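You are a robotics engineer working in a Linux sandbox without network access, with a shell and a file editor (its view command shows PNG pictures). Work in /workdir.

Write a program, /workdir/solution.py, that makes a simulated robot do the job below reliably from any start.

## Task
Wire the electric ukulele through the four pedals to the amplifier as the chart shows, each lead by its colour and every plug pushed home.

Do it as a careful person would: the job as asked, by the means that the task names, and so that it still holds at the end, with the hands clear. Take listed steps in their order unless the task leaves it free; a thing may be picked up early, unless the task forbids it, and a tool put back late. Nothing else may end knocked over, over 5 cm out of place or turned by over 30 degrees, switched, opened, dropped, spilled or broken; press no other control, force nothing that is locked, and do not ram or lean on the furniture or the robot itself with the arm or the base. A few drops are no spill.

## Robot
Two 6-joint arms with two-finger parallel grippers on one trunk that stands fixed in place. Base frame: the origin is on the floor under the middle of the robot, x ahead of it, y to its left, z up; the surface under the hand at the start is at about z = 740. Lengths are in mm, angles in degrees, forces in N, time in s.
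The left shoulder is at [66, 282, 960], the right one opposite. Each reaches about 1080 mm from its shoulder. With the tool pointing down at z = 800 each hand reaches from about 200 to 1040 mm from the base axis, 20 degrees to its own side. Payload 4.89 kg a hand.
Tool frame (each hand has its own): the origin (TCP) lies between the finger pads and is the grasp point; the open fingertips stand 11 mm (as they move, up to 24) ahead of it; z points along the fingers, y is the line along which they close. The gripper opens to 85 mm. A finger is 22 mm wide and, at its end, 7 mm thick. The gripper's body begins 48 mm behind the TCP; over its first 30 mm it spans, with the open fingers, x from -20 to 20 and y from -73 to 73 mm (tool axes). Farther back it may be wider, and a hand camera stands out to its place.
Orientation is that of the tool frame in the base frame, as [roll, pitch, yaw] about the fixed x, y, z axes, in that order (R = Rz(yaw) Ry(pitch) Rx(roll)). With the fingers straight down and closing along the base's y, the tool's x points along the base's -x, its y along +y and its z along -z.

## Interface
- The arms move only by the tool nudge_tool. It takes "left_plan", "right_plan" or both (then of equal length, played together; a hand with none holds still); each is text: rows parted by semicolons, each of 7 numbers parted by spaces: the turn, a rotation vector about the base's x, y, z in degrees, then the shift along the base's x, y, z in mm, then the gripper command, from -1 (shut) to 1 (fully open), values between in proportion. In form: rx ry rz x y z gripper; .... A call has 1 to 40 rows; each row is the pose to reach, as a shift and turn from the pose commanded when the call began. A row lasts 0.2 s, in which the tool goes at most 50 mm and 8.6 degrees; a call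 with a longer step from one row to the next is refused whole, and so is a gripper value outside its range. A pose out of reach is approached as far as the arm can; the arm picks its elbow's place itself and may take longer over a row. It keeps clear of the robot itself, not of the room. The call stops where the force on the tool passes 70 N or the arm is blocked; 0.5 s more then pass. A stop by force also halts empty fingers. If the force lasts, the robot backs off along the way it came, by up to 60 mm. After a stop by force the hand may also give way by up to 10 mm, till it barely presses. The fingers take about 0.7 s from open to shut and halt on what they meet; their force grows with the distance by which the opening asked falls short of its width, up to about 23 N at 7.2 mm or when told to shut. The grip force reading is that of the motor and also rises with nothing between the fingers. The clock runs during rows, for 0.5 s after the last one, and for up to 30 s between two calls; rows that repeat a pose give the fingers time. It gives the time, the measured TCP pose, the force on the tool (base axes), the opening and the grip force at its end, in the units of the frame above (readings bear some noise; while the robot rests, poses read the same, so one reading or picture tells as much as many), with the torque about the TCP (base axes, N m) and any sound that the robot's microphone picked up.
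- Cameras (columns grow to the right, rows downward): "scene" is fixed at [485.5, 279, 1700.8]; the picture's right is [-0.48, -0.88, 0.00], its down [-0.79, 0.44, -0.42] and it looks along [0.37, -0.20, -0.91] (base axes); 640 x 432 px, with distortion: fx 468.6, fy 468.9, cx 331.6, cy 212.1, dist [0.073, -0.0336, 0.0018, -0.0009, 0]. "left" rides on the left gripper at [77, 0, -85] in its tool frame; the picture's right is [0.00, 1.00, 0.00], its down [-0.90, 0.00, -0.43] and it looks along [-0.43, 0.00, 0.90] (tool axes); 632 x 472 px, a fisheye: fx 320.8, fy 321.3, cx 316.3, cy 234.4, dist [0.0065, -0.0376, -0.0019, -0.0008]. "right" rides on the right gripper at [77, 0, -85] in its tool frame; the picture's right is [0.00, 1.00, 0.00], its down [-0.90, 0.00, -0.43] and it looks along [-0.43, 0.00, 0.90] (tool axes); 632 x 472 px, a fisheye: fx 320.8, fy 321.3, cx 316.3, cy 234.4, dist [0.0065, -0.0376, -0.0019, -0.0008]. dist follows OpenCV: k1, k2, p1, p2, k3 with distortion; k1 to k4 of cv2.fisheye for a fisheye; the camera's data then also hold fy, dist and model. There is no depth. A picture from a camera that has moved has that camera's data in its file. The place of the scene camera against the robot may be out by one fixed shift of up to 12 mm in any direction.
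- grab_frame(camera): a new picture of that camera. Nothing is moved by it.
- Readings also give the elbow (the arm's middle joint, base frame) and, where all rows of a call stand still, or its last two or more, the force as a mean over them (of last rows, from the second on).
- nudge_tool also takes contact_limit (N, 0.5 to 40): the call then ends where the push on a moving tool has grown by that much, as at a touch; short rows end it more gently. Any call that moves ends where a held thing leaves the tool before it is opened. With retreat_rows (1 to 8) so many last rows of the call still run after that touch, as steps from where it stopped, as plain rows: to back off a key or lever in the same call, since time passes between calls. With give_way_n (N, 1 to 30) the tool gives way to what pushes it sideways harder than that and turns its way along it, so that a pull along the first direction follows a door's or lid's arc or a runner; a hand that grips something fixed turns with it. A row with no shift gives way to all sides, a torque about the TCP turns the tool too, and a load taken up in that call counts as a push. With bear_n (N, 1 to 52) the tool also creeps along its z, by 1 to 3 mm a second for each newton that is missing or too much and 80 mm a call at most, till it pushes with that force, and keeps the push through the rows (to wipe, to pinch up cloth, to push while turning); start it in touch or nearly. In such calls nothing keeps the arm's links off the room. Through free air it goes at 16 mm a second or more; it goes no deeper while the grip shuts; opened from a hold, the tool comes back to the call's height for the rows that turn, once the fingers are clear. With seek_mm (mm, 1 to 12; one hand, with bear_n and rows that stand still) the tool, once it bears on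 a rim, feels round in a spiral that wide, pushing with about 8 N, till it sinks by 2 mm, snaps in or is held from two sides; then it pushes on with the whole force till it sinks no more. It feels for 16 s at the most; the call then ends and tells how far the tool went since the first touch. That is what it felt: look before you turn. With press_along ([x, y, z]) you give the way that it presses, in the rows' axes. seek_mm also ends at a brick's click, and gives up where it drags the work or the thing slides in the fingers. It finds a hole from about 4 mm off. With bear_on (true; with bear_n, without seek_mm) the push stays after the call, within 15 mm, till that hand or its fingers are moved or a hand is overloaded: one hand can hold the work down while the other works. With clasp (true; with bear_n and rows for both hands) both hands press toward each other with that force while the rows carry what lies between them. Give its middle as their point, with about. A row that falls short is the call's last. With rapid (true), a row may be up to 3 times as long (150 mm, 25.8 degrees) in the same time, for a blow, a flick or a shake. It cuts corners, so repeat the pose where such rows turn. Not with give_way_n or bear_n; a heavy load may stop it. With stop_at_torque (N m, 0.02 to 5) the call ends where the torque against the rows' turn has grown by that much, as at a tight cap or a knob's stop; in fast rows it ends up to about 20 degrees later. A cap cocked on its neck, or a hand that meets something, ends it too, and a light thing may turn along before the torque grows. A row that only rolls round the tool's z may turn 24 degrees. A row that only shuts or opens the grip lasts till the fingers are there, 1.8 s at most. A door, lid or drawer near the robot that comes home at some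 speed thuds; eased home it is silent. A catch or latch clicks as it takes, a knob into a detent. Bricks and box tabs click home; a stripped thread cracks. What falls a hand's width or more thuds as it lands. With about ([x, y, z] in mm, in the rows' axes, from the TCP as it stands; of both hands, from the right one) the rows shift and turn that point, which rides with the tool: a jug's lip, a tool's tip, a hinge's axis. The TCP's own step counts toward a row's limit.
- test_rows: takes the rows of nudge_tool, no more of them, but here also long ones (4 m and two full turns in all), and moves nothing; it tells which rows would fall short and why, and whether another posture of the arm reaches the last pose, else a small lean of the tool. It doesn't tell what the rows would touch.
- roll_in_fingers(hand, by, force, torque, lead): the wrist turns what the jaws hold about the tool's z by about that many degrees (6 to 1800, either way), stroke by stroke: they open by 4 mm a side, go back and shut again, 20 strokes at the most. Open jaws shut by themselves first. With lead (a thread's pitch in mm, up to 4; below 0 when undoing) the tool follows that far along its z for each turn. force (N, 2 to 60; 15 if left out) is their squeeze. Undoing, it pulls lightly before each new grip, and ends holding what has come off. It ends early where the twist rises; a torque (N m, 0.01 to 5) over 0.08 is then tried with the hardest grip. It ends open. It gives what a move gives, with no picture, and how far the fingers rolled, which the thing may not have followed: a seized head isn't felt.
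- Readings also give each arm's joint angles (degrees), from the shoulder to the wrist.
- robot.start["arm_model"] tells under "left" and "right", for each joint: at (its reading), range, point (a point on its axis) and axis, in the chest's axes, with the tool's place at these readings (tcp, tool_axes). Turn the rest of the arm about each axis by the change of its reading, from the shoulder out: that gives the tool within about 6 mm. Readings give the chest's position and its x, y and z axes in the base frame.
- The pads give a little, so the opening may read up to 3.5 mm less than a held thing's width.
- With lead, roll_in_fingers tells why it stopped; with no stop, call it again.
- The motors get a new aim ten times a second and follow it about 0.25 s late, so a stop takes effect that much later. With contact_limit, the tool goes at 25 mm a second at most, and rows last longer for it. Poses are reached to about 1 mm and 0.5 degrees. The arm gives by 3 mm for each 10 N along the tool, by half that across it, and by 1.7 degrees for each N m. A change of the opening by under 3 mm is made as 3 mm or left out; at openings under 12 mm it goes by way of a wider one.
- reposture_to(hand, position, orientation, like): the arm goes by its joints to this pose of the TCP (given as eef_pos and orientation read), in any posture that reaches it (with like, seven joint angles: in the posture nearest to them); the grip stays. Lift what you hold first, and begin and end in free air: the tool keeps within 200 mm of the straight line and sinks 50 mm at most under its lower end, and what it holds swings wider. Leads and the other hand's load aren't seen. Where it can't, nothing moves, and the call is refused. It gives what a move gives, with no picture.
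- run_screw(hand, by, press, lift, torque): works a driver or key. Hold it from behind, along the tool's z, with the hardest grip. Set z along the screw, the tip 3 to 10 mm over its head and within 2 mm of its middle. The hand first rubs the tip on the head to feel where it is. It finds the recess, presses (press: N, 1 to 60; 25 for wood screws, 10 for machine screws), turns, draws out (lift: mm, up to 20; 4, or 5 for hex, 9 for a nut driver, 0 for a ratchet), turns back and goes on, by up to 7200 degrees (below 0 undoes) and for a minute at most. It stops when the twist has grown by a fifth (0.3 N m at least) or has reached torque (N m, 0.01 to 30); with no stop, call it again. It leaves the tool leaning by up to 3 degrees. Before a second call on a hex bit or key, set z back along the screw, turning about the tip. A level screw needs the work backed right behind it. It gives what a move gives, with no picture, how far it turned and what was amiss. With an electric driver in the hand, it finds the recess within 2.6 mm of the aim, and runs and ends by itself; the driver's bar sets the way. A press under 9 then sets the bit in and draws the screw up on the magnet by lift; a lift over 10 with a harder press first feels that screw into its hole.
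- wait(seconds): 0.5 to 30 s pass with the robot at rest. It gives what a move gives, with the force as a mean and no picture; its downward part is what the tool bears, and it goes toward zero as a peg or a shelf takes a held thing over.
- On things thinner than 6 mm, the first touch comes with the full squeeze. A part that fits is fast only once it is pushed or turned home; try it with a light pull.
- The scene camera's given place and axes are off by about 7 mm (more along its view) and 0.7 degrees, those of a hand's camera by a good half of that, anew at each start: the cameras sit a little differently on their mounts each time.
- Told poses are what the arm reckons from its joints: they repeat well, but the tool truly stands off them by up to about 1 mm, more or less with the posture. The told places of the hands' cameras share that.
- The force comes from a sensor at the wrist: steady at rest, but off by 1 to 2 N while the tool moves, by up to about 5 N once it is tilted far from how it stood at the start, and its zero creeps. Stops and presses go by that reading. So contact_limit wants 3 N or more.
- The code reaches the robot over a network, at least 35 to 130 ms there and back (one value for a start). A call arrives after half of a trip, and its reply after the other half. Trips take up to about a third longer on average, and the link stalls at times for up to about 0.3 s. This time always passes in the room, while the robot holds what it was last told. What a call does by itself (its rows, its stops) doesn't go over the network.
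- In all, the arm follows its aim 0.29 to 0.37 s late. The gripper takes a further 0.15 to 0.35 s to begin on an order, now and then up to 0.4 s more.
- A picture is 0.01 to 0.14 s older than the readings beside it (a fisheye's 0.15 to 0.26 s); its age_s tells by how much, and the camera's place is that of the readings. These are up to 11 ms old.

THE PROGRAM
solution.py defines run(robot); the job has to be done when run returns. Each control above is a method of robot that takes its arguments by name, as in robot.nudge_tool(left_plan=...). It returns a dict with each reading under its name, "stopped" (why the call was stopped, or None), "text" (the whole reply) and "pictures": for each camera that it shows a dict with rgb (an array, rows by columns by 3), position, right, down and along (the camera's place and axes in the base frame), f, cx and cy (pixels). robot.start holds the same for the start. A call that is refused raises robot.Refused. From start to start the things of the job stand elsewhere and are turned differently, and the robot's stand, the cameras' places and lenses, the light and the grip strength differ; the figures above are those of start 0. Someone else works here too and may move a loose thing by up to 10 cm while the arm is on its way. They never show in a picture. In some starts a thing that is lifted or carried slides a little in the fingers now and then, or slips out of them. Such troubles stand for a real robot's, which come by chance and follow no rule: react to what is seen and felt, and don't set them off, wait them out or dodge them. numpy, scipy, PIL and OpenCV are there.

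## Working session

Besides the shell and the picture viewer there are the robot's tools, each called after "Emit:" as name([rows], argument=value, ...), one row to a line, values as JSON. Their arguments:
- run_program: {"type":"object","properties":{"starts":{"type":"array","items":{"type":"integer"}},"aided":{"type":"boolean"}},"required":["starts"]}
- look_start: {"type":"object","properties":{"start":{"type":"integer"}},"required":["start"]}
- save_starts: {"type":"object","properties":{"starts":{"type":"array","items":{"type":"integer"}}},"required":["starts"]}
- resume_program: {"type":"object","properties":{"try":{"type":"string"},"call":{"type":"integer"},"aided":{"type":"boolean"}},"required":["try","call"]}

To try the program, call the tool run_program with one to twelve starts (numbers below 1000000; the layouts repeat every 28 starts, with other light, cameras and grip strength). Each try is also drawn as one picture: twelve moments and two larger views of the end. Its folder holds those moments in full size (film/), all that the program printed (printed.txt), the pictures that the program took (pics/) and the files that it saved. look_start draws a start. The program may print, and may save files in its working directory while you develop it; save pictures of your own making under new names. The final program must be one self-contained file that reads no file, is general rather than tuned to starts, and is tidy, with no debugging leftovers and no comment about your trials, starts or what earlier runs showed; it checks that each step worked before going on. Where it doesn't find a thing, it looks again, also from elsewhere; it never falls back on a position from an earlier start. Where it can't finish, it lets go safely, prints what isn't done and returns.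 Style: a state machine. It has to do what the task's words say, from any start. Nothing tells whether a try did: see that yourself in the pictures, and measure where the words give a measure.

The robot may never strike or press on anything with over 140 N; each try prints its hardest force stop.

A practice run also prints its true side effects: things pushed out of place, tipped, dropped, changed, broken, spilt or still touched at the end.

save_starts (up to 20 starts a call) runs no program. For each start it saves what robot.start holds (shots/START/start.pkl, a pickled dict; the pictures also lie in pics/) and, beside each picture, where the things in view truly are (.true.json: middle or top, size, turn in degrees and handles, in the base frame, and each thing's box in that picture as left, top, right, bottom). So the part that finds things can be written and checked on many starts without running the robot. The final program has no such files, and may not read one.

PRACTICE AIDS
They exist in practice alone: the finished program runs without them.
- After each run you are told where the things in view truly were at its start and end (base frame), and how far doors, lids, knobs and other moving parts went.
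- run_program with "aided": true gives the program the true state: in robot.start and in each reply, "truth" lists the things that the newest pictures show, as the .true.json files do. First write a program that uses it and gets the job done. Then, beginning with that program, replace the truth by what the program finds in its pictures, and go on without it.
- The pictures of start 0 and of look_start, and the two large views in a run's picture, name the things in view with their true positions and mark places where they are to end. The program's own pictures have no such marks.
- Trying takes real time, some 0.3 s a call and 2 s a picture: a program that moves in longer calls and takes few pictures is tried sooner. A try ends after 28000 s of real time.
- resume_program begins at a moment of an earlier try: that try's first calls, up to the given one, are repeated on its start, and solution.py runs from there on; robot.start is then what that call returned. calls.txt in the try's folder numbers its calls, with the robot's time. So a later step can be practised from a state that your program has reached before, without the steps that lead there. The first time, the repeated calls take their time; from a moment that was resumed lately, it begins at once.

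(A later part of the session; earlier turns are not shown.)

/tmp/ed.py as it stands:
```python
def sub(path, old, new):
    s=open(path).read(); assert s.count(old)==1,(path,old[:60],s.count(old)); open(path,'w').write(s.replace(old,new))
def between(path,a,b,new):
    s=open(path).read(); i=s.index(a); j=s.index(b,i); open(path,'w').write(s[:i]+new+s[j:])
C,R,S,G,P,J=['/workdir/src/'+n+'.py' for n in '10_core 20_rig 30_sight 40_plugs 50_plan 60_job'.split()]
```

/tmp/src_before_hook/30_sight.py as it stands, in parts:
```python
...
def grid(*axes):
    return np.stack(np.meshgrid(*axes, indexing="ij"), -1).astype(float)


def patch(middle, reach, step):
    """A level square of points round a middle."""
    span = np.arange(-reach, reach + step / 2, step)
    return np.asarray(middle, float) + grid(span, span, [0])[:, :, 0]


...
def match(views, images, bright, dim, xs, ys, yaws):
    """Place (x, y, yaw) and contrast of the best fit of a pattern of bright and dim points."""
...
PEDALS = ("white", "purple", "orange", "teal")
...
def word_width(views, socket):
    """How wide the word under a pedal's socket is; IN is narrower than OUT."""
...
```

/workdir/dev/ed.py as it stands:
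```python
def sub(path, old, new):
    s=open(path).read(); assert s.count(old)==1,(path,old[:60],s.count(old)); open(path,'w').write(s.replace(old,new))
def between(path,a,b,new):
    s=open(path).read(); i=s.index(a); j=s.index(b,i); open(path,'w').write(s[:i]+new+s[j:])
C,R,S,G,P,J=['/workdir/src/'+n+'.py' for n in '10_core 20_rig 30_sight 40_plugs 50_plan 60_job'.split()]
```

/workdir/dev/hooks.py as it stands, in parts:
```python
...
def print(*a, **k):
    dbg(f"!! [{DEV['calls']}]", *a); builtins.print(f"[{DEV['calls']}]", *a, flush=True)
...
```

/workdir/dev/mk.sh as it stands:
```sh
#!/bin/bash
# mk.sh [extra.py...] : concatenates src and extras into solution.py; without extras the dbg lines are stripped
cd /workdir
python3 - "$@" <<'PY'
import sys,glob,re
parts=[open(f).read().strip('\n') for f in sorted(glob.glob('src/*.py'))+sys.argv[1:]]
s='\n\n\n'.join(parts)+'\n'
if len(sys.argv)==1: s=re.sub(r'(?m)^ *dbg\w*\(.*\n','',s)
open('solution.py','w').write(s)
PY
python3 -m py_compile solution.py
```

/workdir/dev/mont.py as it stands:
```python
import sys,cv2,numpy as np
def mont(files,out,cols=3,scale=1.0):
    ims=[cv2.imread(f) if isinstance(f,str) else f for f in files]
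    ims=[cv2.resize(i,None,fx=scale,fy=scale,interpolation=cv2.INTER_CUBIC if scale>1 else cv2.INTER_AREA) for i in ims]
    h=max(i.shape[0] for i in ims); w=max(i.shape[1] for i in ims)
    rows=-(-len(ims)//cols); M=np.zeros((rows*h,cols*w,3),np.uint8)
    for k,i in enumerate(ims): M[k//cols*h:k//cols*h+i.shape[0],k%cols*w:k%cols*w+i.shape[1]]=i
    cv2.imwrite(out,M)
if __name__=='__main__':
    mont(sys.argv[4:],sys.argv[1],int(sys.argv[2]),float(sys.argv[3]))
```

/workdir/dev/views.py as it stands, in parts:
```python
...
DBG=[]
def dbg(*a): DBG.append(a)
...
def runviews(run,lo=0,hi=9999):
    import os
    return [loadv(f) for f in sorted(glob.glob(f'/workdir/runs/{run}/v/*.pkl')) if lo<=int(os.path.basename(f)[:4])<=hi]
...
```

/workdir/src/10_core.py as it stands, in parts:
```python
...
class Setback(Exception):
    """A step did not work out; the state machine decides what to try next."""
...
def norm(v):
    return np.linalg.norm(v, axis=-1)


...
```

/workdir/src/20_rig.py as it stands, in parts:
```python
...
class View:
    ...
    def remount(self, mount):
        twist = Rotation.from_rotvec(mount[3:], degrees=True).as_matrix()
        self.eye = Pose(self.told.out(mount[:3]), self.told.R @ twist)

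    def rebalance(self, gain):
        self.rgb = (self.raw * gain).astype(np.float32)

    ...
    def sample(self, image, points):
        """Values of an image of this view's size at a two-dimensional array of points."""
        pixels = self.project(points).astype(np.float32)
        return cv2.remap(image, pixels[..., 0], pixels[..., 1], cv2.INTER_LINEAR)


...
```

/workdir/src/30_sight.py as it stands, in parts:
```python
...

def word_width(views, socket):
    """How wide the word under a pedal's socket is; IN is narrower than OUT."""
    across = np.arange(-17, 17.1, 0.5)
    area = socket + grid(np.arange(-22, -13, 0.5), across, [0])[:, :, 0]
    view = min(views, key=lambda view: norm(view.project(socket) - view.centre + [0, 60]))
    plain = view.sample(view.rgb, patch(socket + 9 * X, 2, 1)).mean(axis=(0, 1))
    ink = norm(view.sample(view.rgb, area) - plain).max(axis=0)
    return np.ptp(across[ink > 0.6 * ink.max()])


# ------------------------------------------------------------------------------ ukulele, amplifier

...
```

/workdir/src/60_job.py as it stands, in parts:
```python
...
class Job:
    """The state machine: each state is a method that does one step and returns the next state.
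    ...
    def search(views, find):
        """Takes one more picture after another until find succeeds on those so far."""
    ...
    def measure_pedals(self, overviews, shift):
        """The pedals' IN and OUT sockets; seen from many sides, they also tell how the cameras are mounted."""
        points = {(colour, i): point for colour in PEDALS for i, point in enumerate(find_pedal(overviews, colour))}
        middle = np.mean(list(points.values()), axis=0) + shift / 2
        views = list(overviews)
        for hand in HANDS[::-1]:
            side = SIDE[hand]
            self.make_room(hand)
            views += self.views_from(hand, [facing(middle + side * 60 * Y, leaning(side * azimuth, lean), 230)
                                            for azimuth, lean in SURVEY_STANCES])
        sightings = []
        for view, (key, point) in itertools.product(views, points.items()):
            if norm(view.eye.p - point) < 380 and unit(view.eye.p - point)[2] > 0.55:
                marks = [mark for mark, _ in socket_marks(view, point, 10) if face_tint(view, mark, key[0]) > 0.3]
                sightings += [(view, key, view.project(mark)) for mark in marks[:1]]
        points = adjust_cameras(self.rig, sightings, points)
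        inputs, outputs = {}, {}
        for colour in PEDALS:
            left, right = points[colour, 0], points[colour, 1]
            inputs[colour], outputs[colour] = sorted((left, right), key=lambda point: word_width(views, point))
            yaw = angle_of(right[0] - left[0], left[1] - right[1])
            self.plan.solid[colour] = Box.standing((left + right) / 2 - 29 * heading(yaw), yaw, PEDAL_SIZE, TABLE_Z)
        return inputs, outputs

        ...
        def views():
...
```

View /tmp/a.png

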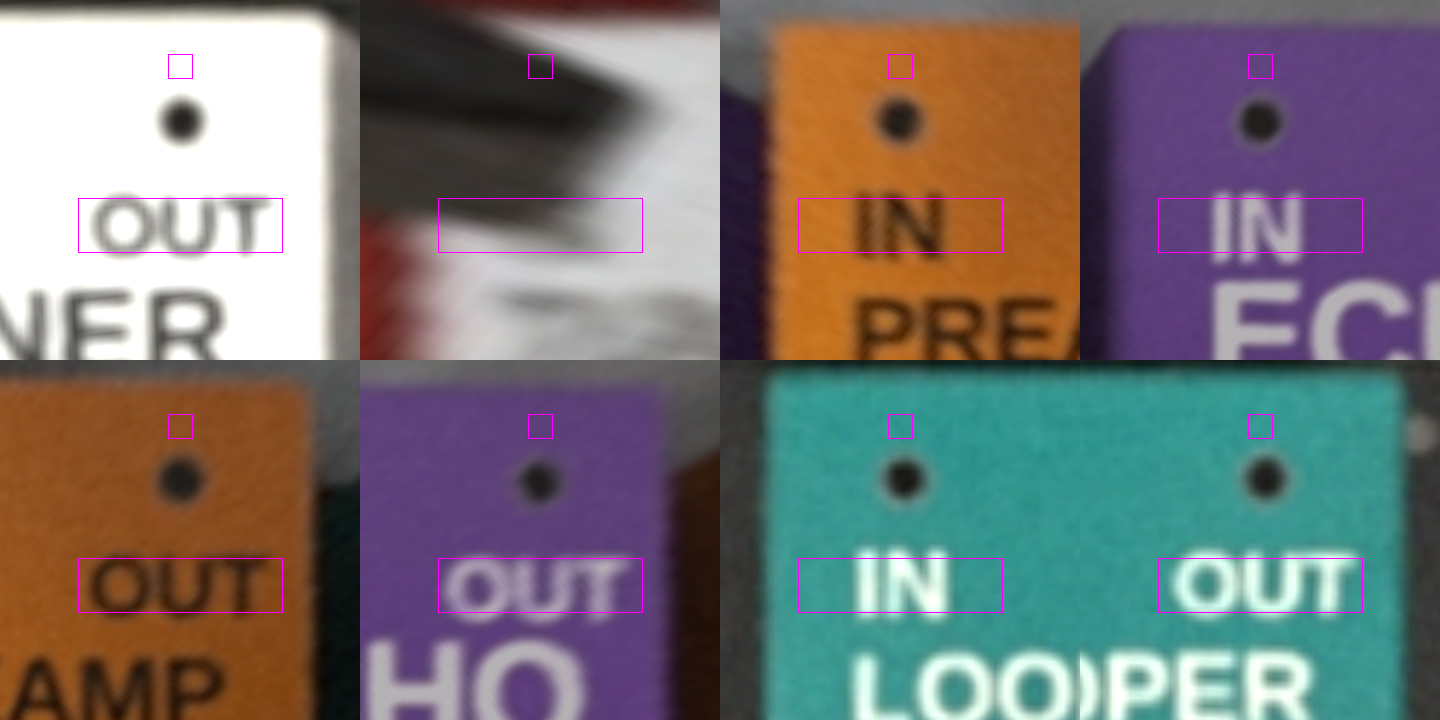

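```bash
cd /workdir; cat > /tmp/e1.py <<'EOF'
from ed import *
between(S,'def word_width(','# ------------------------------------------------------------------------------ ukulele','''def word_width(view, socket):
    """How wide the word under a pedal's socket is."""
    across = np.arange(-17, 17.1, 0.5)
    area = socket + grid(np.arange(-22, -13, 0.5), across, [0])[:, :, 0]
    plain = view.sample(view.rgb, patch(socket + 9 * X, 2, 1)).mean(axis=(0, 1))
    ink = norm(view.sample(view.rgb, area) - plain).max(axis=0)
    return np.ptp(across[ink >= 0.6 * ink.max()])


def read_labels(colour, points, sightings):
    """A pedal's sockets as IN and OUT, by all the pictures in which they were seen: IN is half as wide as OUT."""
    widths = [[word_width(view, points[key]) for view, key, _ in sightings if key == (colour, i)] for i in (0, 1)]
    dbg('labels', colour, widths)
    if min(map(len, widths)) >= 3:
        for i in (0, 1):
            if 0.35 < np.median(widths[i]) / np.median(widths[1 - i]) < 0.7:
                return points[colour, i], points[colour, 1 - i]
    raise Setback(f"the labels on the {colour} pedal cannot be read")


''')
sub(J,'''            inputs[colour], outputs[colour] = sorted((left, right), key=lambda point: word_width(views, point))
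''','''            inputs[colour], outputs[colour] = read_labels(colour, points, sightings)
''')
EOF
dev/py /tmp/e1.py
cat > dev/surveys.py <<'EOF'
import views,sys,os,re; from views import *
class R: pass
for run in sorted(sum([glob.glob('/workdir/runs/'+p+'*') for p in sys.argv[1:]],[])):
    run=os.path.basename(run)
    try: V=[v for v in runviews(run,0,45) if v.state=='survey']
    except Exception as e: print(run,e); continue
    if len(V)<14: continue
    over=[V[0],V[2]]; rest=[v for v in V[4:] if v.call<=35]
    for v in V: v.rebalance([w for w in V if w.hand==v.hand][-1].gain); v.remount(np.zeros(6))
    j=Job.__new__(Job); j.rig=R(); j.plan=R(); j.plan.solid={}; j.make_room=lambda h:None
    j.views_from=lambda h,p:[v for v in rest if v.hand==h]
    views.DBG.clear()
    try: I,O=j.measure_pedals(over,np.zeros(3))
    except Setback as e: print(run,'FAIL',e); continue
    L=[d for d in views.DBG if d[0]=='labels']
    print(run,all(I[c][1]>O[c][1] for c in PEDALS),' '.join(f"{len(d[2][0])}/{len(d[2][1])}:{np.median(d[2][0]):.0f}/{np.median(d[2][1]):.0f}({sum(w>20 for w in d[2][0])},{sum(w<20 for w in d[2][1])})" for d in L))
EOF
dev/py surveys.py 017 018 023 024 027
```

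```text
017_start0 True 4/7:12/28(0,0) 10/12:14/29(0,0) 13/11:13/28(0,0) 11/5:14/28(1,0)
017_start10 True 4/10:13/28(0,0) 10/13:14/28(0,0) 13/10:13/28(0,0) 9/5:14/29(1,0)
017_start26 True 4/8:13/28(1,0) 9/12:14/28(0,0) 13/11:13/28(0,0) 10/4:14/28(2,0)
017_start34 True 5/11:14/28(1,0) 11/13:14/28(0,0) 12/10:13/28(0,0) 10/5:14/28(1,0)
017_start39 True 5/10:13/28(1,0) 11/13:14/28(0,0) 13/10:13/28(0,0) 7/3:13/28(1,0)
017_start43 True 5/10:13/28(1,0) 10/12:14/28(0,0) 13/9:13/28(0,0) 7/4:14/29(0,0)
018_start1 True 5/10:13/28(1,0) 10/12:14/28(0,0) 13/11:13/28(0,0) 10/5:13/28(0,0)
018_start19 True 5/11:13/28(1,0) 11/13:14/28(0,0) 12/10:13/28(0,0) 10/5:14/28(2,0)
018_start2 True 5/10:13/28(1,0) 10/13:14/28(0,0) 13/10:13/28(0,0) 10/5:14/28(1,0)
018_start23 True 5/10:13/28(1,0) 11/13:14/29(0,0) 13/10:13/28(0,0) 10/5:14/28(1,0)
018_start27 True 5/10:13/28(1,0) 10/13:14/28(0,0) 13/11:13/28(0,0) 10/5:14/28(1,0)
018_start8 True 4/11:13/28(0,0) 11/13:14/28(0,0) 12/10:13/28(0,0) 10/5:14/28(2,0)
023_start107 True 5/10:14/28(1,0) 11/13:14/28(0,0) 13/10:13/28(0,0) 10/5:14/28(1,0)
023_start111 True 5/8:13/28(1,0) 10/13:14/28(0,0) 13/11:13/28(0,0) 10/5:14/28(2,0)
023_start56 True 5/10:13/28(1,0) 10/12:14/28(0,0) 13/11:13/28(0,0) 11/5:14/28(2,0)
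023_start90 True 5/11:13/28(1,0) 11/13:14/28(0,0) 12/10:13/28(0,0) 10/5:14/28(1,0)
023_start95 True 5/10:13/28(1,0) 11/13:14/28(0,0) 13/10:13/28(0,0) 10/5:14/28(1,0)
023_start99 True 5/10:13/28(1,0) 10/12:14/28(0,0) 13/11:13/28(0,0) 10/5:14/28(1,0)
024_start32 True 5/10:13/28(1,0) 10/13:14/28(0,0) 13/11:13/28(0,0) 10/4:14/28(2,0)
024_start33 True 5/10:13/28(1,0) 10/13:14/28(0,0) 13/11:13/28(0,0) 10/5:14/29(1,0)
024_start35 True 5/10:13/28(1,0) 10/13:14/28(0,0) 13/11:13/28(0,0) 10/4:14/29(0,0)
024_start37 True 5/10:14/28(1,0) 10/13:13/28(0,0) 13/10:13/28(0,0) 10/5:14/28(1,0)
024_start42 True 5/8:14/28(1,0) 10/12:14/28(0,0) 13/11:13/28(0,0) 10/5:14/28(1,0)
024_start45 True 5/11:14/28(1,0) 11/13:14/28(0,0) 12/10:13/28(0,0) 10/5:13/28(1,0)
024_start48 True 5/10:13/28(1,0) 10/13:14/28(0,0) 13/11:13/28(0,0) 10/4:14/28(2,0)
024_start53 True 5/10:13/28(1,0) 10/12:14/29(0,0) 13/11:13/28(0,0) 11/5:14/28(1,0)
027_start124 True 5/10:13/28(1,0) 10/13:13/28(0,0) 13/11:13/28(0,0) 10/4:14/28(2,0)
027_start125 True 5/10:12/28(1,0) 10/12:14/28(0,0) 13/11:12/28(0,0) 10/5:14/28(2,0)
027_start128 True 4/10:13/28(1,0) 11/13:14/28(0,0) 12/10:13/28(0,0) 10/4:14/28(2,0)
027_start130 True 5/10:13/28(1,0) 10/13:14/28(0,0) 13/11:13/28(0,0) 10/5:14/28(2,0)
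027_start133 True 4/8:14/28(0,0) 10/13:14/28(0,0) 13/11:13/28(0,0) 10/4:14/28(2,0)
027_start134 True 5/11:14/28(1,0) 11/13:14/28(0,0) 12/10:13/28(0,0) 10/5:14/28(1,0)
027_start136 True 5/11:14/28(1,0) 11/13:14/28(0,0) 12/10:13/28(0,0) 10/5:14/28(1,0)
027_start143 True 5/7:13/28(1,0) 10/12:14/28(0,0) 13/11:13/28(0,0) 11/5:14/28(1,0)
```

```bash
cd /workdir; sed -i 's/    if min(map(len, widths)) >= 3:/    if all(widths):/' src/30_sight.py; python3 - <<'EOF'
import glob,re,numpy as np
for f in sorted(glob.glob('/workdir/runs/02[37]*/log.txt')+glob.glob('/workdir/runs/01[78]*/log.txt')):
    st=None; last=None
    for l in open(f):
        m=re.match(r'\[(\d+)\] t=\d+ real=\d+ (\w+) ?(\w*)',l)
        if m: st=m[2]; col=m[3]
        if l.startswith('pinch'):
            p=np.array([float(x) for x in re.search(r'\[([^\]]*)\]',l)[1].split()])
            if st=='pick_up' and last is not None and np.linalg.norm(p-last)>5: print(f[14:-8],col,last,p,np.linalg.norm(p-last).round())
            last=p
EOF
grep -c "!!" runs/027*/log.txt; grep -h -E "PRESSED|CAUGHT|LOST|stand_out.* (-?[2-9]|[1-9][0-9])\.[05] 0\.[7-9]" runs/027*/log.txt | head -30; grep -h "stand_out" runs/027*/log.txt | awk '{print $2,$3}' | sort | uniq -c | sort -k2,2 -k3,3n | awk '{printf "%s:%s(%s) ",$2,$3,$1}'
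```

```text
017_start0 blue [808.3 234.1 747.1] [833.1 191.3 747.2] 49.0
017_start10 red [864.9 -61.8 747.1] [ 882.3 -111.6  747.2] 53.0
017_start10 green [ 898.8 -166.4  747.1] [ 913.7 -217.9  747.2] 54.0
017_start26 red [844.5 -58.4 747.2] [ 841.2 -108.8  747.3] 51.0
017_start26 green [ 868.6 -159.1  747.1] [ 868.5 -211.7  747.2] 53.0
017_start26 blue [859.9  72.9 747.2] [859.1 123.6 747.2] 51.0
017_start34 red [ 842.7 -170.   747.2] [ 855.2 -215.7  747.2] 47.0
017_start34 green [ 808.9 -317.3  747.2] [ 808.6 -269.   747.2] 48.0
017_start34 white [835.5 -80.5 747.2] [ 807.6 -121.9  747.3] 50.0
017_start34 blue [837.7  -7.  747.2] [856.8  26.9 747.2] 39.0
017_start43 yellow [884.1 282.  747.1] [879.7 279.2 747.6] 5.0
017_start43 green [ 856.6 -115.2  747.2] [ 855.9 -168.5  747.2] 53.0
017_start43 white [831.6  84.5 748.5] [804.9  94.5 747.2] 29.0
018_start1 yellow [882.2 -19.  747.1] [773.1  49.3 748.1] 129.0
018_start1 green [816.  -76.7 747.2] [ 812.7 -126.6  747.2] 50.0
018_start1 white [827.8  87.2 747.2] [822.3 135.5 747.4] 49.0
018_start1 white [805.9 -36.8 747.2] [864.7 -24.5 747.7] 60.0
018_start19 yellow [868.  -22.6 747.5] [ 8.456e+02 -5.000e-01  7.473e+02] 31.0
018_start19 green [ 839.  -258.8  747.2] [ 857.2 -305.8  747.3] 50.0
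018_start2 red [861.4 -60.2 747.2] [ 853.1 -109.9  747.2] 50.0
018_start2 yellow [839.4 238.5 747.1] [814.1 196.4 747.1] 49.0
018_start27 green [ 856.7 -204.3  749.9] [ 858.7 -208.8  747.2] 6.0
018_start27 blue [1046.3  355.   747.1] [1068.1  349.8  747.2] 22.0
018_start27 white [823.   40.7 747.3] [820.1  24.4 747.2] 17.0
018_start27 white [822.   38.3 747.3] [818.3  21.  747.5] 18.0
018_start8 yellow [875.1 100.1 747.8] [852.3 144.8 747.2] 50.0
023_start99 yellow [884.2 282.  747.2] [880.  278.9 747.2] 5.0
023_start99 green [ 855.9 -168.5  747.6] [ 858.  -118.8  747.4] 50.0
027_start128 green [ 890.5 -264.3  747.2] [ 889.3 -314.8  747.2] 51.0
runs/027_start124/log.txt:2
runs/027_start125/log.txt:2
runs/027_start128/log.txt:2
runs/027_start130/log.txt:2
runs/027_start133/log.txt:2
runs/027_start134/log.txt:2
runs/027_start136/log.txt:2
runs/027_start143/log.txt:2
CAUGHT left [704. 293. 824.] [681. 322. 862.] [ 4.1 -1.4 -5.8]
PRESSED 20.4 31.0 True [-2.6 -0.7  2.3]
stand_out red -2.0 0.74 False
PRESSED 20.4 31.2 True [-4.7  2.9  3.1]
stand_out red -2.0 0.76 False
blue:-1.5(3) blue:-1.0(5) blue:-0.5(6) blue:0.0(2) green:-1.5(1) green:-1.0(5) green:-0.5(7) green:0.0(2) green:0.5(1) red:-2.0(3) red:-1.5(3) red:-1.0(7) red:-0.5(2) red:29.5(1) white:-2.5(1) white:-2.0(1) white:-1.5(5) white:-1.0(8) white:0.0(1) yellow:-1.5(5) yellow:-1.0(9) yellow:-0.5(2) 
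```

View /workdir/runs/027_start130/film.png

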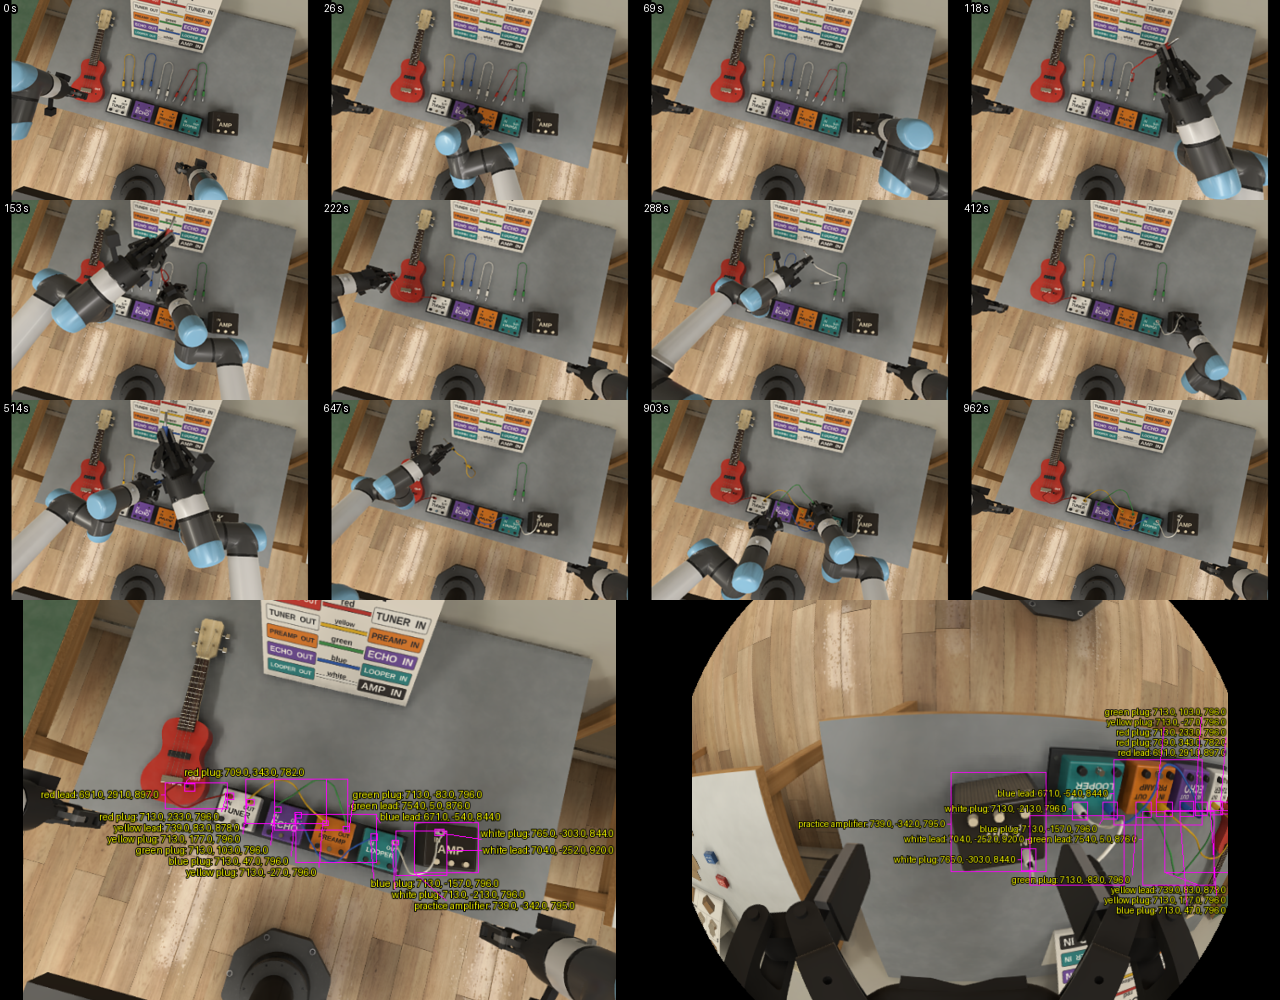

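```bash
cd /workdir; grep -H "stand_out" runs/02[34]*/log.txt runs/027*/log.txt runs/01[78]*/log.txt | awk '$5=="True" || $4<0.72' | cut -c6-; echo; grep -h "stand_out" runs/02[347]*/log.txt | wc -l
```

```text
023_start56/log.txt:stand_out white 28.0 0.45 False
024_start35/log.txt:stand_out red 7.5 0.21 True
024_start37/log.txt:stand_out white 18.5 0.46 True
024_start48/log.txt:stand_out red 1.5 0.71 False
024_start48/log.txt:stand_out blue 8.0 0.28 True
024_start48/log.txt:stand_out red 0.5 0.71 False
024_start53/log.txt:stand_out blue 7.5 0.12 True
027_start125/log.txt:stand_out red 29.5 0.53 False

246
```

```bash
cd /workdir; dev/mk.sh; awk 'length>120{print FNR": "$0}' solution.py; grep -n -i -E "dbg|open\(|pickle|trial|start [0-9]|earlier" solution.py; wc -l solution.py; sed -n '/- the job$/,$p' solution.py | sed -n '1,175p'
```

```text
694:        """For each view and trial plug: outline sharp, barrel painted, boot dark, surroundings painted too."""
732:        """Fits that start from the best of the trial plugs, well apart, each with its quality."""
758:    trials = np.repeat(seeds, len(directions), 0), np.tile(directions, (len(seeds), 1))
759:    for plug, (sharp, painted, dark, spilled) in PlugFit([view], colour, shaded=False).candidates(*trials, cost):
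1629 solution.py
# ----------------------------------------------------------------------------------------- the job

GRASP = Plug(np.array([4.0, 0.0, 16.5]), np.array([cos(50), 0.0, sin(50)]))  # a well-held plug, tool frame
HANG_Z, HANG_DROP, HANG_OFFSET = 970.0, 335.0, 55.0
TAKE_AZIMUTH = 140.0
PUSH_AZIMUTHS = (155.0, 210.0, 110.0)  # each new try at a socket bends the cables round it another way
NARROW, WIDE = 28.0, 44.0
HOVER = 130.0  # how high over its socket a plug arrives
PINCH_SPOTS = ((0, 0), (0, -4), (0, 4), (32, 0), (32, -8), (32, 8))  # along and beside a lying plug
SURVEY_STANCES = ((180, 0), (250, 0), (215, 25), (180, 35), (125, 35), (110, 0))  # azimuth and lean
SURVEY_SHIFTS = np.array([(0, 0, 0), (-35, 45, 25), (25, -45, -15)], float)
TRIES_IN_A_ROW, SETBACKS_ALLOWED, COLLISIONS_ALLOWED = 3, 30, 2


@dataclass
class Socket:
    device: str
    point: np.ndarray
    filled: bool = False
    home: bool = False  # whether its plug was heard to snap in
    refusals: int = 0  # how often it would not
    proud: float = 0.0  # by how much its plug was last seen to stand out
    reseated: bool = False

    def plug(self, depth=PIN_LENGTH):
        """A plug whose pin is that deep in this socket, or above it where the depth is below zero."""
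        return Plug(self.point + (BARREL_HALF + PIN_LENGTH - depth) * Z, -Z)


@dataclass
class Lead:
    """A lead and its two sockets, by the hand that serves each."""
    colour: str
    sockets: dict
    lies_at: float  # its y on the table, infinite where that is not known
    put_off: int = 0
    bad_pinches: list = field(default_factory=list)

    @property
    def wired(self):
        return all(socket.filled for socket in self.sockets.values())

    @property
    def stuck(self):
        """Whether it is plugged into a loose device alone, which a pull on the plug would lift."""
        return [socket.device in LOOSE for socket in self.sockets.values() if socket.filled] == [True]

    def screens(self, other):
        """How much this lead, once wired, would arch between the robot and the place where another lies."""
        right, left = sorted(socket.point[1] for socket in self.sockets.values())
        return ramp(min(other.lies_at - right, left - other.lies_at), -50, 20)


@dataclass
class Pinch:
    """A way to pick up a lying plug: where the fingertips go, and the width that they will hold."""
    merit: float
    hand: str
    pose: Pose
    plug: Plug
    spot: np.ndarray
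    width: float


class Job:
    """The state machine: each state is a method that does one step and returns the next state.

    survey -> choose -> decide -> (find -> pick_up | take | dangle | insert | unplug) -> decide ...
    and, once every lead is wired, choose -> inspect (-> reseat -> inspect) -> finish.
    A step that fails raises a Setback.
    """

    def __init__(self, robot):
        self.rig = Rig(robot)
        self.plan = Planner(self.rig)
        self.leads, self.lead, self.pinch = [], None, None
        self.station = None  # where a free plug hangs to be taken
        self.held = dict.fromkeys(HANDS)  # each hand's plug, in its tool frame
        self.ready = dict.fromkeys(HANDS, False)  # whether it is held fit to be pushed in
        self.setbacks, self.failed, self.streak = 0, None, 0

    def run(self):
        state = self.survey
        while state:
            try:
                state = state()
            except Exception as setback:  # a Setback, a refused call, or a fit with nothing to work on
                print(f"{state.__name__}: {setback}")
                state = self.recover(state)

    def recover(self, state):
        """Has a failed step tried again; after repeated failures the lead is put down for later."""
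        self.setbacks += 1
        self.streak = self.streak + 1 if state == self.failed else 1
        self.failed = state
        if state == self.survey:
            return self.survey if self.setbacks < len(SURVEY_SHIFTS) else self.finish
        if self.setbacks > SETBACKS_ALLOWED or self.plan.collisions > COLLISIONS_ALLOWED or state == self.inspect:
            return self.finish
        if state == self.pick_up:
            self.lead.bad_pinches.append(self.pinch.spot)
        return self.decide if self.streak < TRIES_IN_A_ROW else self.put_off

    # -- looking

    def views_from(self, hand, poses):
        return (self.rig.look(hand) for _ in self.plan.visit(hand, poses))

    @staticmethod
    def search(views, find):
        """Takes one more picture after another until find succeeds on those so far."""
        seen, failure = [], Setback("there is no place to look from")
        for view in views:
            seen.append(view)
            try:
                return find(seen)
            except Setback as setback:
                failure = setback
        raise failure

    def make_room(self, hand):
        """Takes the other hand home, or farther out where a hand has reached across."""
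        other = OTHER[hand]
        across = max(SIDE[other] * self.rig.aim[hand].p[1] - 80, 0)
        self.plan.travel(other, HOME[other].shifted(SIDE[other] * across * Y))

    def survey(self):
        """Finds the devices' sockets and reads from the chart which lead joins which."""
        rig, plan, shift = self.rig, self.plan, SURVEY_SHIFTS[self.setbacks]
        overviews, chart_views = [], []
        for hand in HANDS:
            self.make_room(hand)
            plan.travel(hand, Pose(shift + [760, SIDE[hand] * 130, 1020], DOWN))
            view = rig.look(hand)
            rig.gain[hand] = view.table_gain([860, SIDE[hand] * 90])
            view.rebalance(rig.gain[hand])
            overviews.append(view)
            chart_views += self.views_from(hand, [Pose(shift + [720, SIDE[hand] * 100, 1020], leaning(180, 55))])
        inputs, outputs = self.measure_pedals(overviews, shift)
        for view in chart_views:
            view.remount(rig.mount[view.hand])
        rows, plan.solid["chart"] = read_chart(chart_views)
        middle = np.mean(list(inputs.values()) + list(outputs.values()), axis=0)
        outputs[UKULELE] = self.locate(UKULELE, "left", middle + 330 * Y)
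        inputs[AMPLIFIER] = self.locate(AMPLIFIER, "right", middle - 330 * Y)
        self.station = np.array([min(middle[0] + 115, 860), 0, HANG_Z])
        for source, colour, sink in rows:
            ends = [Socket(source, outputs[source]), Socket(sink, inputs[sink])]
            ends.sort(key=lambda end: -end.point[1])
            seen = [plug.centre[1] for view in overviews for plug in self.lying(view, colour)]
            self.leads.append(Lead(colour, dict(zip(HANDS, ends)), np.mean(seen) if seen else np.inf))
        return self.choose

    def measure_pedals(self, overviews, shift):
        """The pedals' IN and OUT sockets; seen from many sides, they also tell how the cameras are mounted."""
        points = {(colour, i): point for colour in PEDALS for i, point in enumerate(find_pedal(overviews, colour))}
        middle = np.mean(list(points.values()), axis=0) + shift / 2
        views = list(overviews)
        for hand in HANDS[::-1]:
            side = SIDE[hand]
            self.make_room(hand)
            views += self.views_from(hand, [facing(middle + side * 60 * Y, leaning(side * azimuth, lean), 230)
                                            for azimuth, lean in SURVEY_STANCES])
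        sightings = []
        for view, (key, point) in itertools.product(views, points.items()):
            if norm(view.eye.p - point) < 380 and unit(view.eye.p - point)[2] > 0.55:
                marks = [mark for mark, _ in socket_marks(view, point, 10) if face_tint(view, mark, key[0]) > 0.3]
                sightings += [(view, key, view.project(mark)) for mark in marks[:1]]
        points = adjust_cameras(self.rig, sightings, points)
        inputs, outputs = {}, {}
        for colour in PEDALS:
            left, right = points[colour, 0], points[colour, 1]
            inputs[colour], outputs[colour] = read_labels(colour, points, sightings)
            yaw = angle_of(right[0] - left[0], left[1] - right[1])
            self.plan.solid[colour] = Box.standing((left + right) / 2 - 29 * heading(yaw), yaw, PEDAL_SIZE, TABLE_Z)
```

```bash
cd /workdir; sed -n '/# -- plugging in/,$p' solution.py
```

```text
    # -- plugging in

    def approach_azimuth(self, hand, socket):
        """The side on which the wrist has most room while the hand pushes a plug into a socket."""
        scores, liked = {}, PUSH_AZIMUTHS[socket.refusals % len(PUSH_AZIMUTHS)]
        for azimuth in SIDE[hand] * np.arange(110, 211, 10):
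            seated = self.upright(hand, socket.plug().centre, azimuth)
            firm, soft = self.plan.room_above(hand, seated, NARROW, WITHDRAWN[OTHER[hand]])
            spare = self.rig.arms[hand].joints(self.over(hand, socket, HOVER, azimuth))[1]
            scores[azimuth] = 3 * min(firm, 10) + min(soft, 8) + 5 * min(spare, 4) - abs(abs(azimuth) - liked) / 10
        return max(scores, key=scores.get)

    def over(self, hand, socket, height, azimuth):
        """The pose in which the tip of the hand's plug is at a height above a socket."""
        return self.upright(hand, socket.plug(-height).centre, azimuth)

    def bring_pair(self, hand, socket, azimuth):
        """Brings one plug low over its socket, the other hand keeping the cable slack; gives a picture on the way."""
        other = OTHER[hand]
        aside = socket.point + SIDE[other] * 170 * Y + 40 * X
        aside[2] = max(end.point[2] for end in self.lead.sockets.values())
        stages = [{h: self.upright(h, self.station + [0, SIDE[h] * 85, 50]) for h in HANDS}]
        top = max(HANDS, key=lambda h: self.rig.aim[h].p[2])
        if self.rig.aim[top].p[2] > HANG_Z + 250:
            stages.insert(0, {**stages[0], top: self.midway(top, 100)})
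        beside = [self.upright(other, aside + 175 * Z, SIDE[other] * turned) for turned in (140, 120, 160)]
        self.plan.carry(stages + [{hand: self.over(hand, socket, HOVER, azimuth), other: pose}] for pose in beside)
        view = self.rig.look(hand)
        self.plan.carry([[{hand: self.over(hand, socket, 20, azimuth), other: self.rig.aim[other].shifted(-40 * Z)}]])
        return view

    def bring_last(self, hand, socket, azimuth):
        """Brings a lead's second plug low over its socket; gives a picture on the way."""
        self.plan.carry([[{**self.rig.aim, hand: self.over(hand, socket, 70, azimuth)}]])
        view = self.rig.look(hand)
        self.rig.line(hand, self.over(hand, socket, 20, azimuth))
        return view

    def relocate(self, hand, socket):
        """Finds a loose device's socket anew, with the hand that holds the plug for it."""
        def views():
            azimuth = self.approach_azimuth(hand, socket)
            for turned, shift in ((0, 0), (-30, 30 * Z), (30, -SIDE[hand] * 60 * Y), (0, [-50, 0, 20])):
                pose = self.over(hand, socket, 110, azimuth + turned).shifted(70 * heading(azimuth + turned) + shift)
                stages = [{**self.rig.aim, hand: pose}]
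                if self.plan.in_step(stages)[1] >= 0:
                    self.plan.carry([stages])
                    yield self.rig.look(hand)

        find = LOOSE[socket.device]
        socket.point, self.plan.solid[socket.device] = self.search(views(), lambda seen: find(seen[-1], socket.point))

    def depth(self, hand, socket):
        return socket.point[2] - self.held[hand].out_of(self.rig.measured(hand)).tip[2]

    def enter(self, hand, socket, azimuth):
        """Feels for the hole with the pin and pushes; tells whether the plug has snapped home at once."""
        rig, snaps = self.rig, self.rig.snaps
        for offset in (0, 6, -6):
            start = self.over(hand, socket, 5, azimuth).shifted(offset * heading(azimuth))
            rig.reach(hand, start, pace=5, guard=8)
            rig.stay(hand, 4, bear_n=24, seek_mm=4, press_along=[0, 0, -1])
            if rig.snaps > snaps or self.depth(hand, socket) > 7:
                rig.ease(hand)
                return rig.snaps > snaps
            rig.line(hand, start.shifted(12 * Z), pace=5)
            if not self.holds(hand, 2 * BARREL_RADIUS):
                break
        self.ready[hand] = False
        raise Setback(f"the {self.lead.colour} plug does not find its socket")

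    def grasp_standing(self, hand, plug, azimuth):
        """Takes a square hold of a plug that stands in a socket."""
        self.rig.grip(hand, NARROW)
        self.rig.reach(hand, holding(GRASP, plug, azimuth), pace=5, guard=12)
        self.close_on(hand, plug)
        self.ready[hand] = True

    def press_home(self, hand, socket, azimuth, depth):
        """Takes a new hold of a plug that is part of the way in and pushes; tells whether it has snapped home."""
        rig, snaps = self.rig, self.rig.snaps
        for _ in range(4):
            depth = min(depth, PIN_LENGTH)
            self.grasp_standing(hand, socket.plug(depth), azimuth)
            rig.line(hand, rig.aim[hand].shifted((depth - PIN_LENGTH - 16) * Z), pace=1.5, guard=28)
            rig.ease(hand)
            before, depth = depth, self.depth(hand, socket)
            if rig.snaps > snaps or before > PIN_LENGTH - 6 and depth - before < 2:
                break
        return rig.snaps > snaps

    def withdraw(self, hand, socket):
        """Leaves a plug in its socket, and notes the room that it and its cable take."""
        plan, key = self.plan, (self.lead.colour, hand)
        socket.filled = True
        self.let_go(hand, NARROW)
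        plan.solid[key] = Box.standing(socket.point, 0, (14, 14, 42), socket.point[2])
        plan.travel(hand, HOME[hand])
        plan.cables[key] = Box.standing(socket.point - SIDE[hand] * 20 * Y, 0, (30, 60, 75), socket.point[2])

    def insert(self):
        """Pushes one plug home; a pedal's socket comes before that of a device that stands loose.

        A plug that a cable keeps from its seat is drawn out for a new try, unless a loose device would come with it.
        """
        sockets = self.lead.sockets
        hand = min((hand for hand in HANDS if not sockets[hand].filled), key=lambda hand: sockets[hand].device in LOOSE)
        socket = sockets[hand]
        if socket.device in LOOSE:
            self.relocate(hand, socket)
        azimuth = self.approach_azimuth(hand, socket)
        bring = self.bring_pair if self.held[OTHER[hand]] else self.bring_last
        views = [bring(hand, socket, azimuth), self.rig.look(hand)]
        if not self.holds(hand, 2 * BARREL_RADIUS):
            raise Setback(f"the {self.lead.colour} plug has slipped in the {hand} hand")
        self.held[hand] = find_held(views, self.lead.colour, self.held[hand])
        marks = socket_marks(views[-1], socket.point, 6)
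        if marks and marks[0][1] > 0.7:
            socket.point = marks[0][0]
        elif socket.device in LOOSE and not marks:
            raise Setback(f"the socket for the {self.lead.colour} plug is no longer where it was")
        socket.home = (self.enter(hand, socket, azimuth)
                       or self.press_home(hand, socket, azimuth, self.depth(hand, socket)))
        if not socket.home and socket.device not in LOOSE and socket.refusals < TRIES_IN_A_ROW:
            socket.refusals += 1
            self.rig.line(hand, self.rig.aim[hand].shifted((PIN_LENGTH + 15) * Z), pace=3)
            raise Setback(f"something keeps the {self.lead.colour} plug from going home")
        self.withdraw(hand, socket)
        return self.decide

    def approach_standing(self, hand, socket):
        """Brings an empty hand up to the plug in a socket; gives the side from which it comes."""
        for boxes in (self.plan.solid, self.plan.cables):
            boxes.pop((self.lead.colour, hand), None)
        self.plan.travel(OTHER[hand], WITHDRAWN[OTHER[hand]])
        self.rig.grip(hand, NARROW)
        azimuth = self.approach_azimuth(hand, socket)
        near = holding(GRASP, socket.plug(), azimuth).backed(50)
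        self.plan.travel(hand, near.shifted([-30, 0, 90]))
        self.rig.line(hand, near, pace=15)
        return azimuth

    def unplug(self):
        """Pulls out a plug whose mate has got away, so that the lead can hang from it again."""
        hand = "left" if self.lead.sockets["left"].filled else "right"
        socket = self.lead.sockets[hand]
        self.put_down()
        azimuth = self.approach_standing(hand, socket)
        socket.filled = False
        self.grasp_standing(hand, socket.plug(), azimuth)
        stopped = self.rig.line(hand, self.rig.aim[hand].shifted(40 * Z), pace=3)
        if stopped or not self.holds(hand, 2 * BARREL_RADIUS):
            self.withdraw(hand, socket)
            raise Setback(f"the {self.lead.colour} plug does not come out")
        return self.decide

    # -- ending

    def inspect(self):
        """Looks over all plugs from the front; one that has come out or stands proud is seen to."""
        views = []
        points = sorted((socket.point for lead in self.leads for socket in lead.sockets.values()), key=lambda p: -p[1])
        for hand, row in zip(HANDS, (points, points[::-1])):
            self.make_room(hand)
            self.rig.grip(hand, FULL_OPENING)
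            views += self.views_from(hand, [facing(np.mean(row[i:i + 3], axis=0), leaning(azimuth, 30), 300)
                                            for i in (0, 3) for azimuth in (180, SIDE[hand] * 145)])
        for lead in self.leads:
            for socket in lead.sockets.values():
                socket.proud = stand_out(views, lead.colour, socket.plug(), socket.point) if socket.filled else 0.0
                if socket.proud > PIN_LENGTH:
                    self.lead, socket.filled = lead, False
                    return self.decide
        return self.reseat if self.doubtful() else self.finish

    def doubtful(self):
        return [(lead, hand, socket) for lead in self.leads for hand, socket in lead.sockets.items()
                if socket.filled and not socket.reseated and (socket.proud > 1.2 or not socket.home)]

    def reseat(self):
        """Pushes once more on each plug that has not snapped in or seems to stand proud."""
        for lead, hand, socket in self.doubtful():
            self.lead, socket.reseated = lead, True
            azimuth = self.approach_standing(hand, socket)
            with suppress(Setback):
                socket.home |= self.press_home(hand, socket, azimuth, PIN_LENGTH - socket.proud)
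            self.withdraw(hand, socket)
        return self.inspect

    def finish(self):
        """Empties and clears the hands, and tells what is not done."""
        with suppress(Exception):
            self.put_down()
        for hand in HANDS:
            with suppress(Exception):
                self.rig.grip(hand, FULL_OPENING)
                self.plan.travel(hand, HOME[hand])
        undone = [lead.colour for lead in self.leads
                  if not lead.wired or any(not socket.home or socket.proud > 3 for socket in lead.sockets.values())]
        if not self.leads:
            print("Not done: the devices and the chart were not made out, so nothing is wired.")
        elif undone:
            print("Not done: these leads are not home at both ends:", ", ".join(undone))
        else:
            print("All leads are wired.")
        return None


def run(robot):
    Job(robot).run()
```

```bash
cd /workdir && ls && wc -l solution.py && grep -n -i "trial" src/*.py | head -30 && cat dev/mk.sh
```

```text
__pycache__
dev
pics
runs
shots
solution.py
src
start0
1629 solution.py
src/40_plugs.py:72:        """For each view and trial plug: outline sharp, barrel painted, boot dark, surroundings painted too."""
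src/40_plugs.py:110:        """Fits that start from the best of the trial plugs, well apart, each with its quality."""
src/40_plugs.py:136:    trials = np.repeat(seeds, len(directions), 0), np.tile(directions, (len(seeds), 1))
src/40_plugs.py:137:    for plug, (sharp, painted, dark, spilled) in PlugFit([view], colour, shaded=False).candidates(*trials, cost):
#!/bin/bash
# mk.sh [extra.py...] : concatenates src and extras into solution.py; without extras the dbg lines are stripped
cd /workdir
python3 - "$@" <<'PY'
import sys,glob,re
parts=[open(f).read().strip('\n') for f in sorted(glob.glob('src/*.py'))+sys.argv[1:]]
s='\n\n\n'.join(parts)+'\n'
if len(sys.argv)==1: s=re.sub(r'(?m)^ *dbg\w*\(.*\n','',s)
open('solution.py','w').write(s)
PY
python3 -m py_compile solution.py
```

```bash
cd /workdir && sed -n 60,150p src/40_plugs.py
```

```text
class PlugFit:
    """Fits the outline of a plug of one colour to several pictures."""

    def __init__(self, views, colour, shaded=True):
        self.views, self.layers = views, []
        for view in views:
            rgb = cv2.GaussianBlur(view.rgb, (0, 0), 0.7)
            paint = tint(rgb * (2 if shaded else 1), colour).astype(np.float32)
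            self.layers.append((np.sqrt(rgb + 10), paint, ramp(rgb.max(axis=-1), 85, 40)))

    def evidence(self, centres, axes, spread):
        """For each view and trial plug: outline sharp, barrel painted, boot dark, surroundings painted too."""
        found = []
        for view, (shade, paint, boot) in zip(self.views, self.layers):
            ray = centres - view.eye.p
            across = unit(np.cross(axes, ray))
            basis = np.stack([axes, across, np.cross(across, axes)], -2)
            depth = np.where(dot(axes, ray)[:, None] > 0, OUTLINE[:, 2], OUTLINE[:, 3])
            edge = centres[:, None] + OUTLINE[:, :2] @ basis[:, :2] + depth[..., None] * basis[:, 2:]
            step = OUTLINE[:, 4:6] @ basis[:, :2] * np.maximum(spread, norm(ray) / view.focal[0])[:, None, None]
            jump = norm(view.sample(shade, edge + step) - view.sample(shade, edge - step))
            sharp = (jump / (jump + 2.5)) @ OUTLINE[:, 6] / OUTLINE[:, 6].sum()
            barrel, heel, flank = (centres[:, None] + spots @ basis
                                   for spots in (BARREL_SPOTS, BOOT_SPOTS, FLANK_SPOTS))
            mottled = norm(np.diff(view.sample(shade, barrel).reshape(-1, 3, 3, 3), axis=1)).mean(axis=(1, 2))
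            found.append((sharp, view.sample(paint, barrel).mean(axis=1) * ramp(mottled, 4, 1.5),
                          view.sample(boot, heel).mean(axis=1), view.sample(paint, flank).mean(axis=1)))
        return np.array(found)

    def score(self, centres, axes, spread):
        sharp, painted, dark, _ = self.evidence(centres, axes, spread).mean(axis=0)
        return sharp + (0.4 * painted + 0.3 * dark) * min(spread, 1)

    def refine(self, plug, spreads, cost=lambda centres, axes: 0):
        """Climbs to the best fit nearby, with an ever narrower look at the outline."""
        random = np.random.default_rng(0)
        centre, axis = plug.centre, plug.axis
        for spread in spreads:
            centres = centre + random.normal(size=(160, 3)) * spread
            axes = unit(axis + random.normal(size=(160, 3)) * spread / 20)
            best = np.argsort(cost(centres, axes) - self.score(centres, axes, spread))[:12]
            centre, axis = centres[best].mean(axis=0), unit(axes[best].mean(axis=0))
        return Plug(centre, axis)

    def quality(self, plug):
        """The kinds of evidence for one plug, as means over the views."""
        return self.evidence(plug.centre[None], plug.axis[None], 0.8).mean(axis=0)[:, 0]

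    def candidates(self, centres, axes, cost):
        """Fits that start from the best of the trial plugs, well apart, each with its quality."""
        scores = np.concatenate([self.score(centres[i:i + 2000], axes[i:i + 2000], 2.0)
                                 for i in range(0, len(centres), 2000)] or [[]])
        fits = []
        while len(fits) < 8 and (scores > 0.5).any():
            i = scores.argmax()
            plug = self.refine(Plug(centres[i], axes[i]), COARSE + FINE, cost)
            fits.append((plug, self.quality(plug)))
            scores[norm(centres - centres[i]) < 11] = 0
        return sorted(fits, key=lambda fit: -fit[1] @ [1, 0.3, 0.2, 0])


def find_lying(view, colour, middle, reach, hidden):
    """The plugs of a colour that lie on the table within reach of a middle, the clearest first."""
    level = TABLE_Z + BARREL_RADIUS
    points = patch(np.r_[middle[:2], level], reach, 2.5)
    paint = cv2.blur(tint(view.sample(view.rgb, points), colour), (3, 3))
    lumps = paint - cv2.morphologyEx(paint, cv2.MORPH_OPEN, np.ones((15, 15)))
    seeds = points[(lumps > 0.3) & (lumps > 0.8 * maximum_filter(lumps, 7))]
    seeds = seeds[~hidden(view.eye.p, seeds)]
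    directions = np.array([heading(angle) for angle in range(0, 360, 12)])

    def cost(centres, axes):
        return (np.maximum(level - centres[:, 2], 0) + np.abs(centres[:, 2] - level) / 10) / 30 + axes[:, 2] ** 2 / 2

    plugs = []
    trials = np.repeat(seeds, len(directions), 0), np.tile(directions, (len(seeds), 1))
    for plug, (sharp, painted, dark, spilled) in PlugFit([view], colour, shaded=False).candidates(*trials, cost):
        apart = all(norm(plug.centre - other.centre) > 12 for other in plugs)
        dbg_fit(plug, (sharp, painted, dark, spilled))
        if sharp > 0.33 and painted > 0.5 and dark > 0.2 and spilled < 0.3 and apart:
            plugs.append(plug)
    return plugs[:2]


def room_among(plugs, spot, axis, opening):
    """The gap between lying plugs and the space in which open fingers come down on a spot and close."""
    jaws = Box(Pose(spot, turn(Z, angle_of(axis[1], axis[0]))), np.array([FINGER_HALF_WIDTH, opening / 2 + 7, 30]))
    along, radii = PLUG_BALLS.T
    gaps = [(jaws.distance(plug.centre + along[:, None] * plug.axis) - radii).min() for plug in plugs]
    return min(gaps, default=np.inf)
```

```bash
cd /workdir && sed -i 's/each view and trial plug/each view and guessed plug/; s/the best of the trial plugs/the best of the guessed plugs/; s/    trials = np.repeat(seeds/    guesses = np.repeat(seeds/; s/candidates(\*trials, cost)/candidates(*guesses, cost)/' src/40_plugs.py && dev/mk.sh && grep -n -i "trial\|dbg" solution.py; awk 'length>120' solution.py | wc -l; wc -l solution.py; python3 -m pyflakes solution.py 2>/dev/null; md5sum solution.py; cp solution.py dev/solution_v_final1.py
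```

```text
0
1629 solution.py
976e0226efbbf14a6ce909f1a11bf313  solution.py
```

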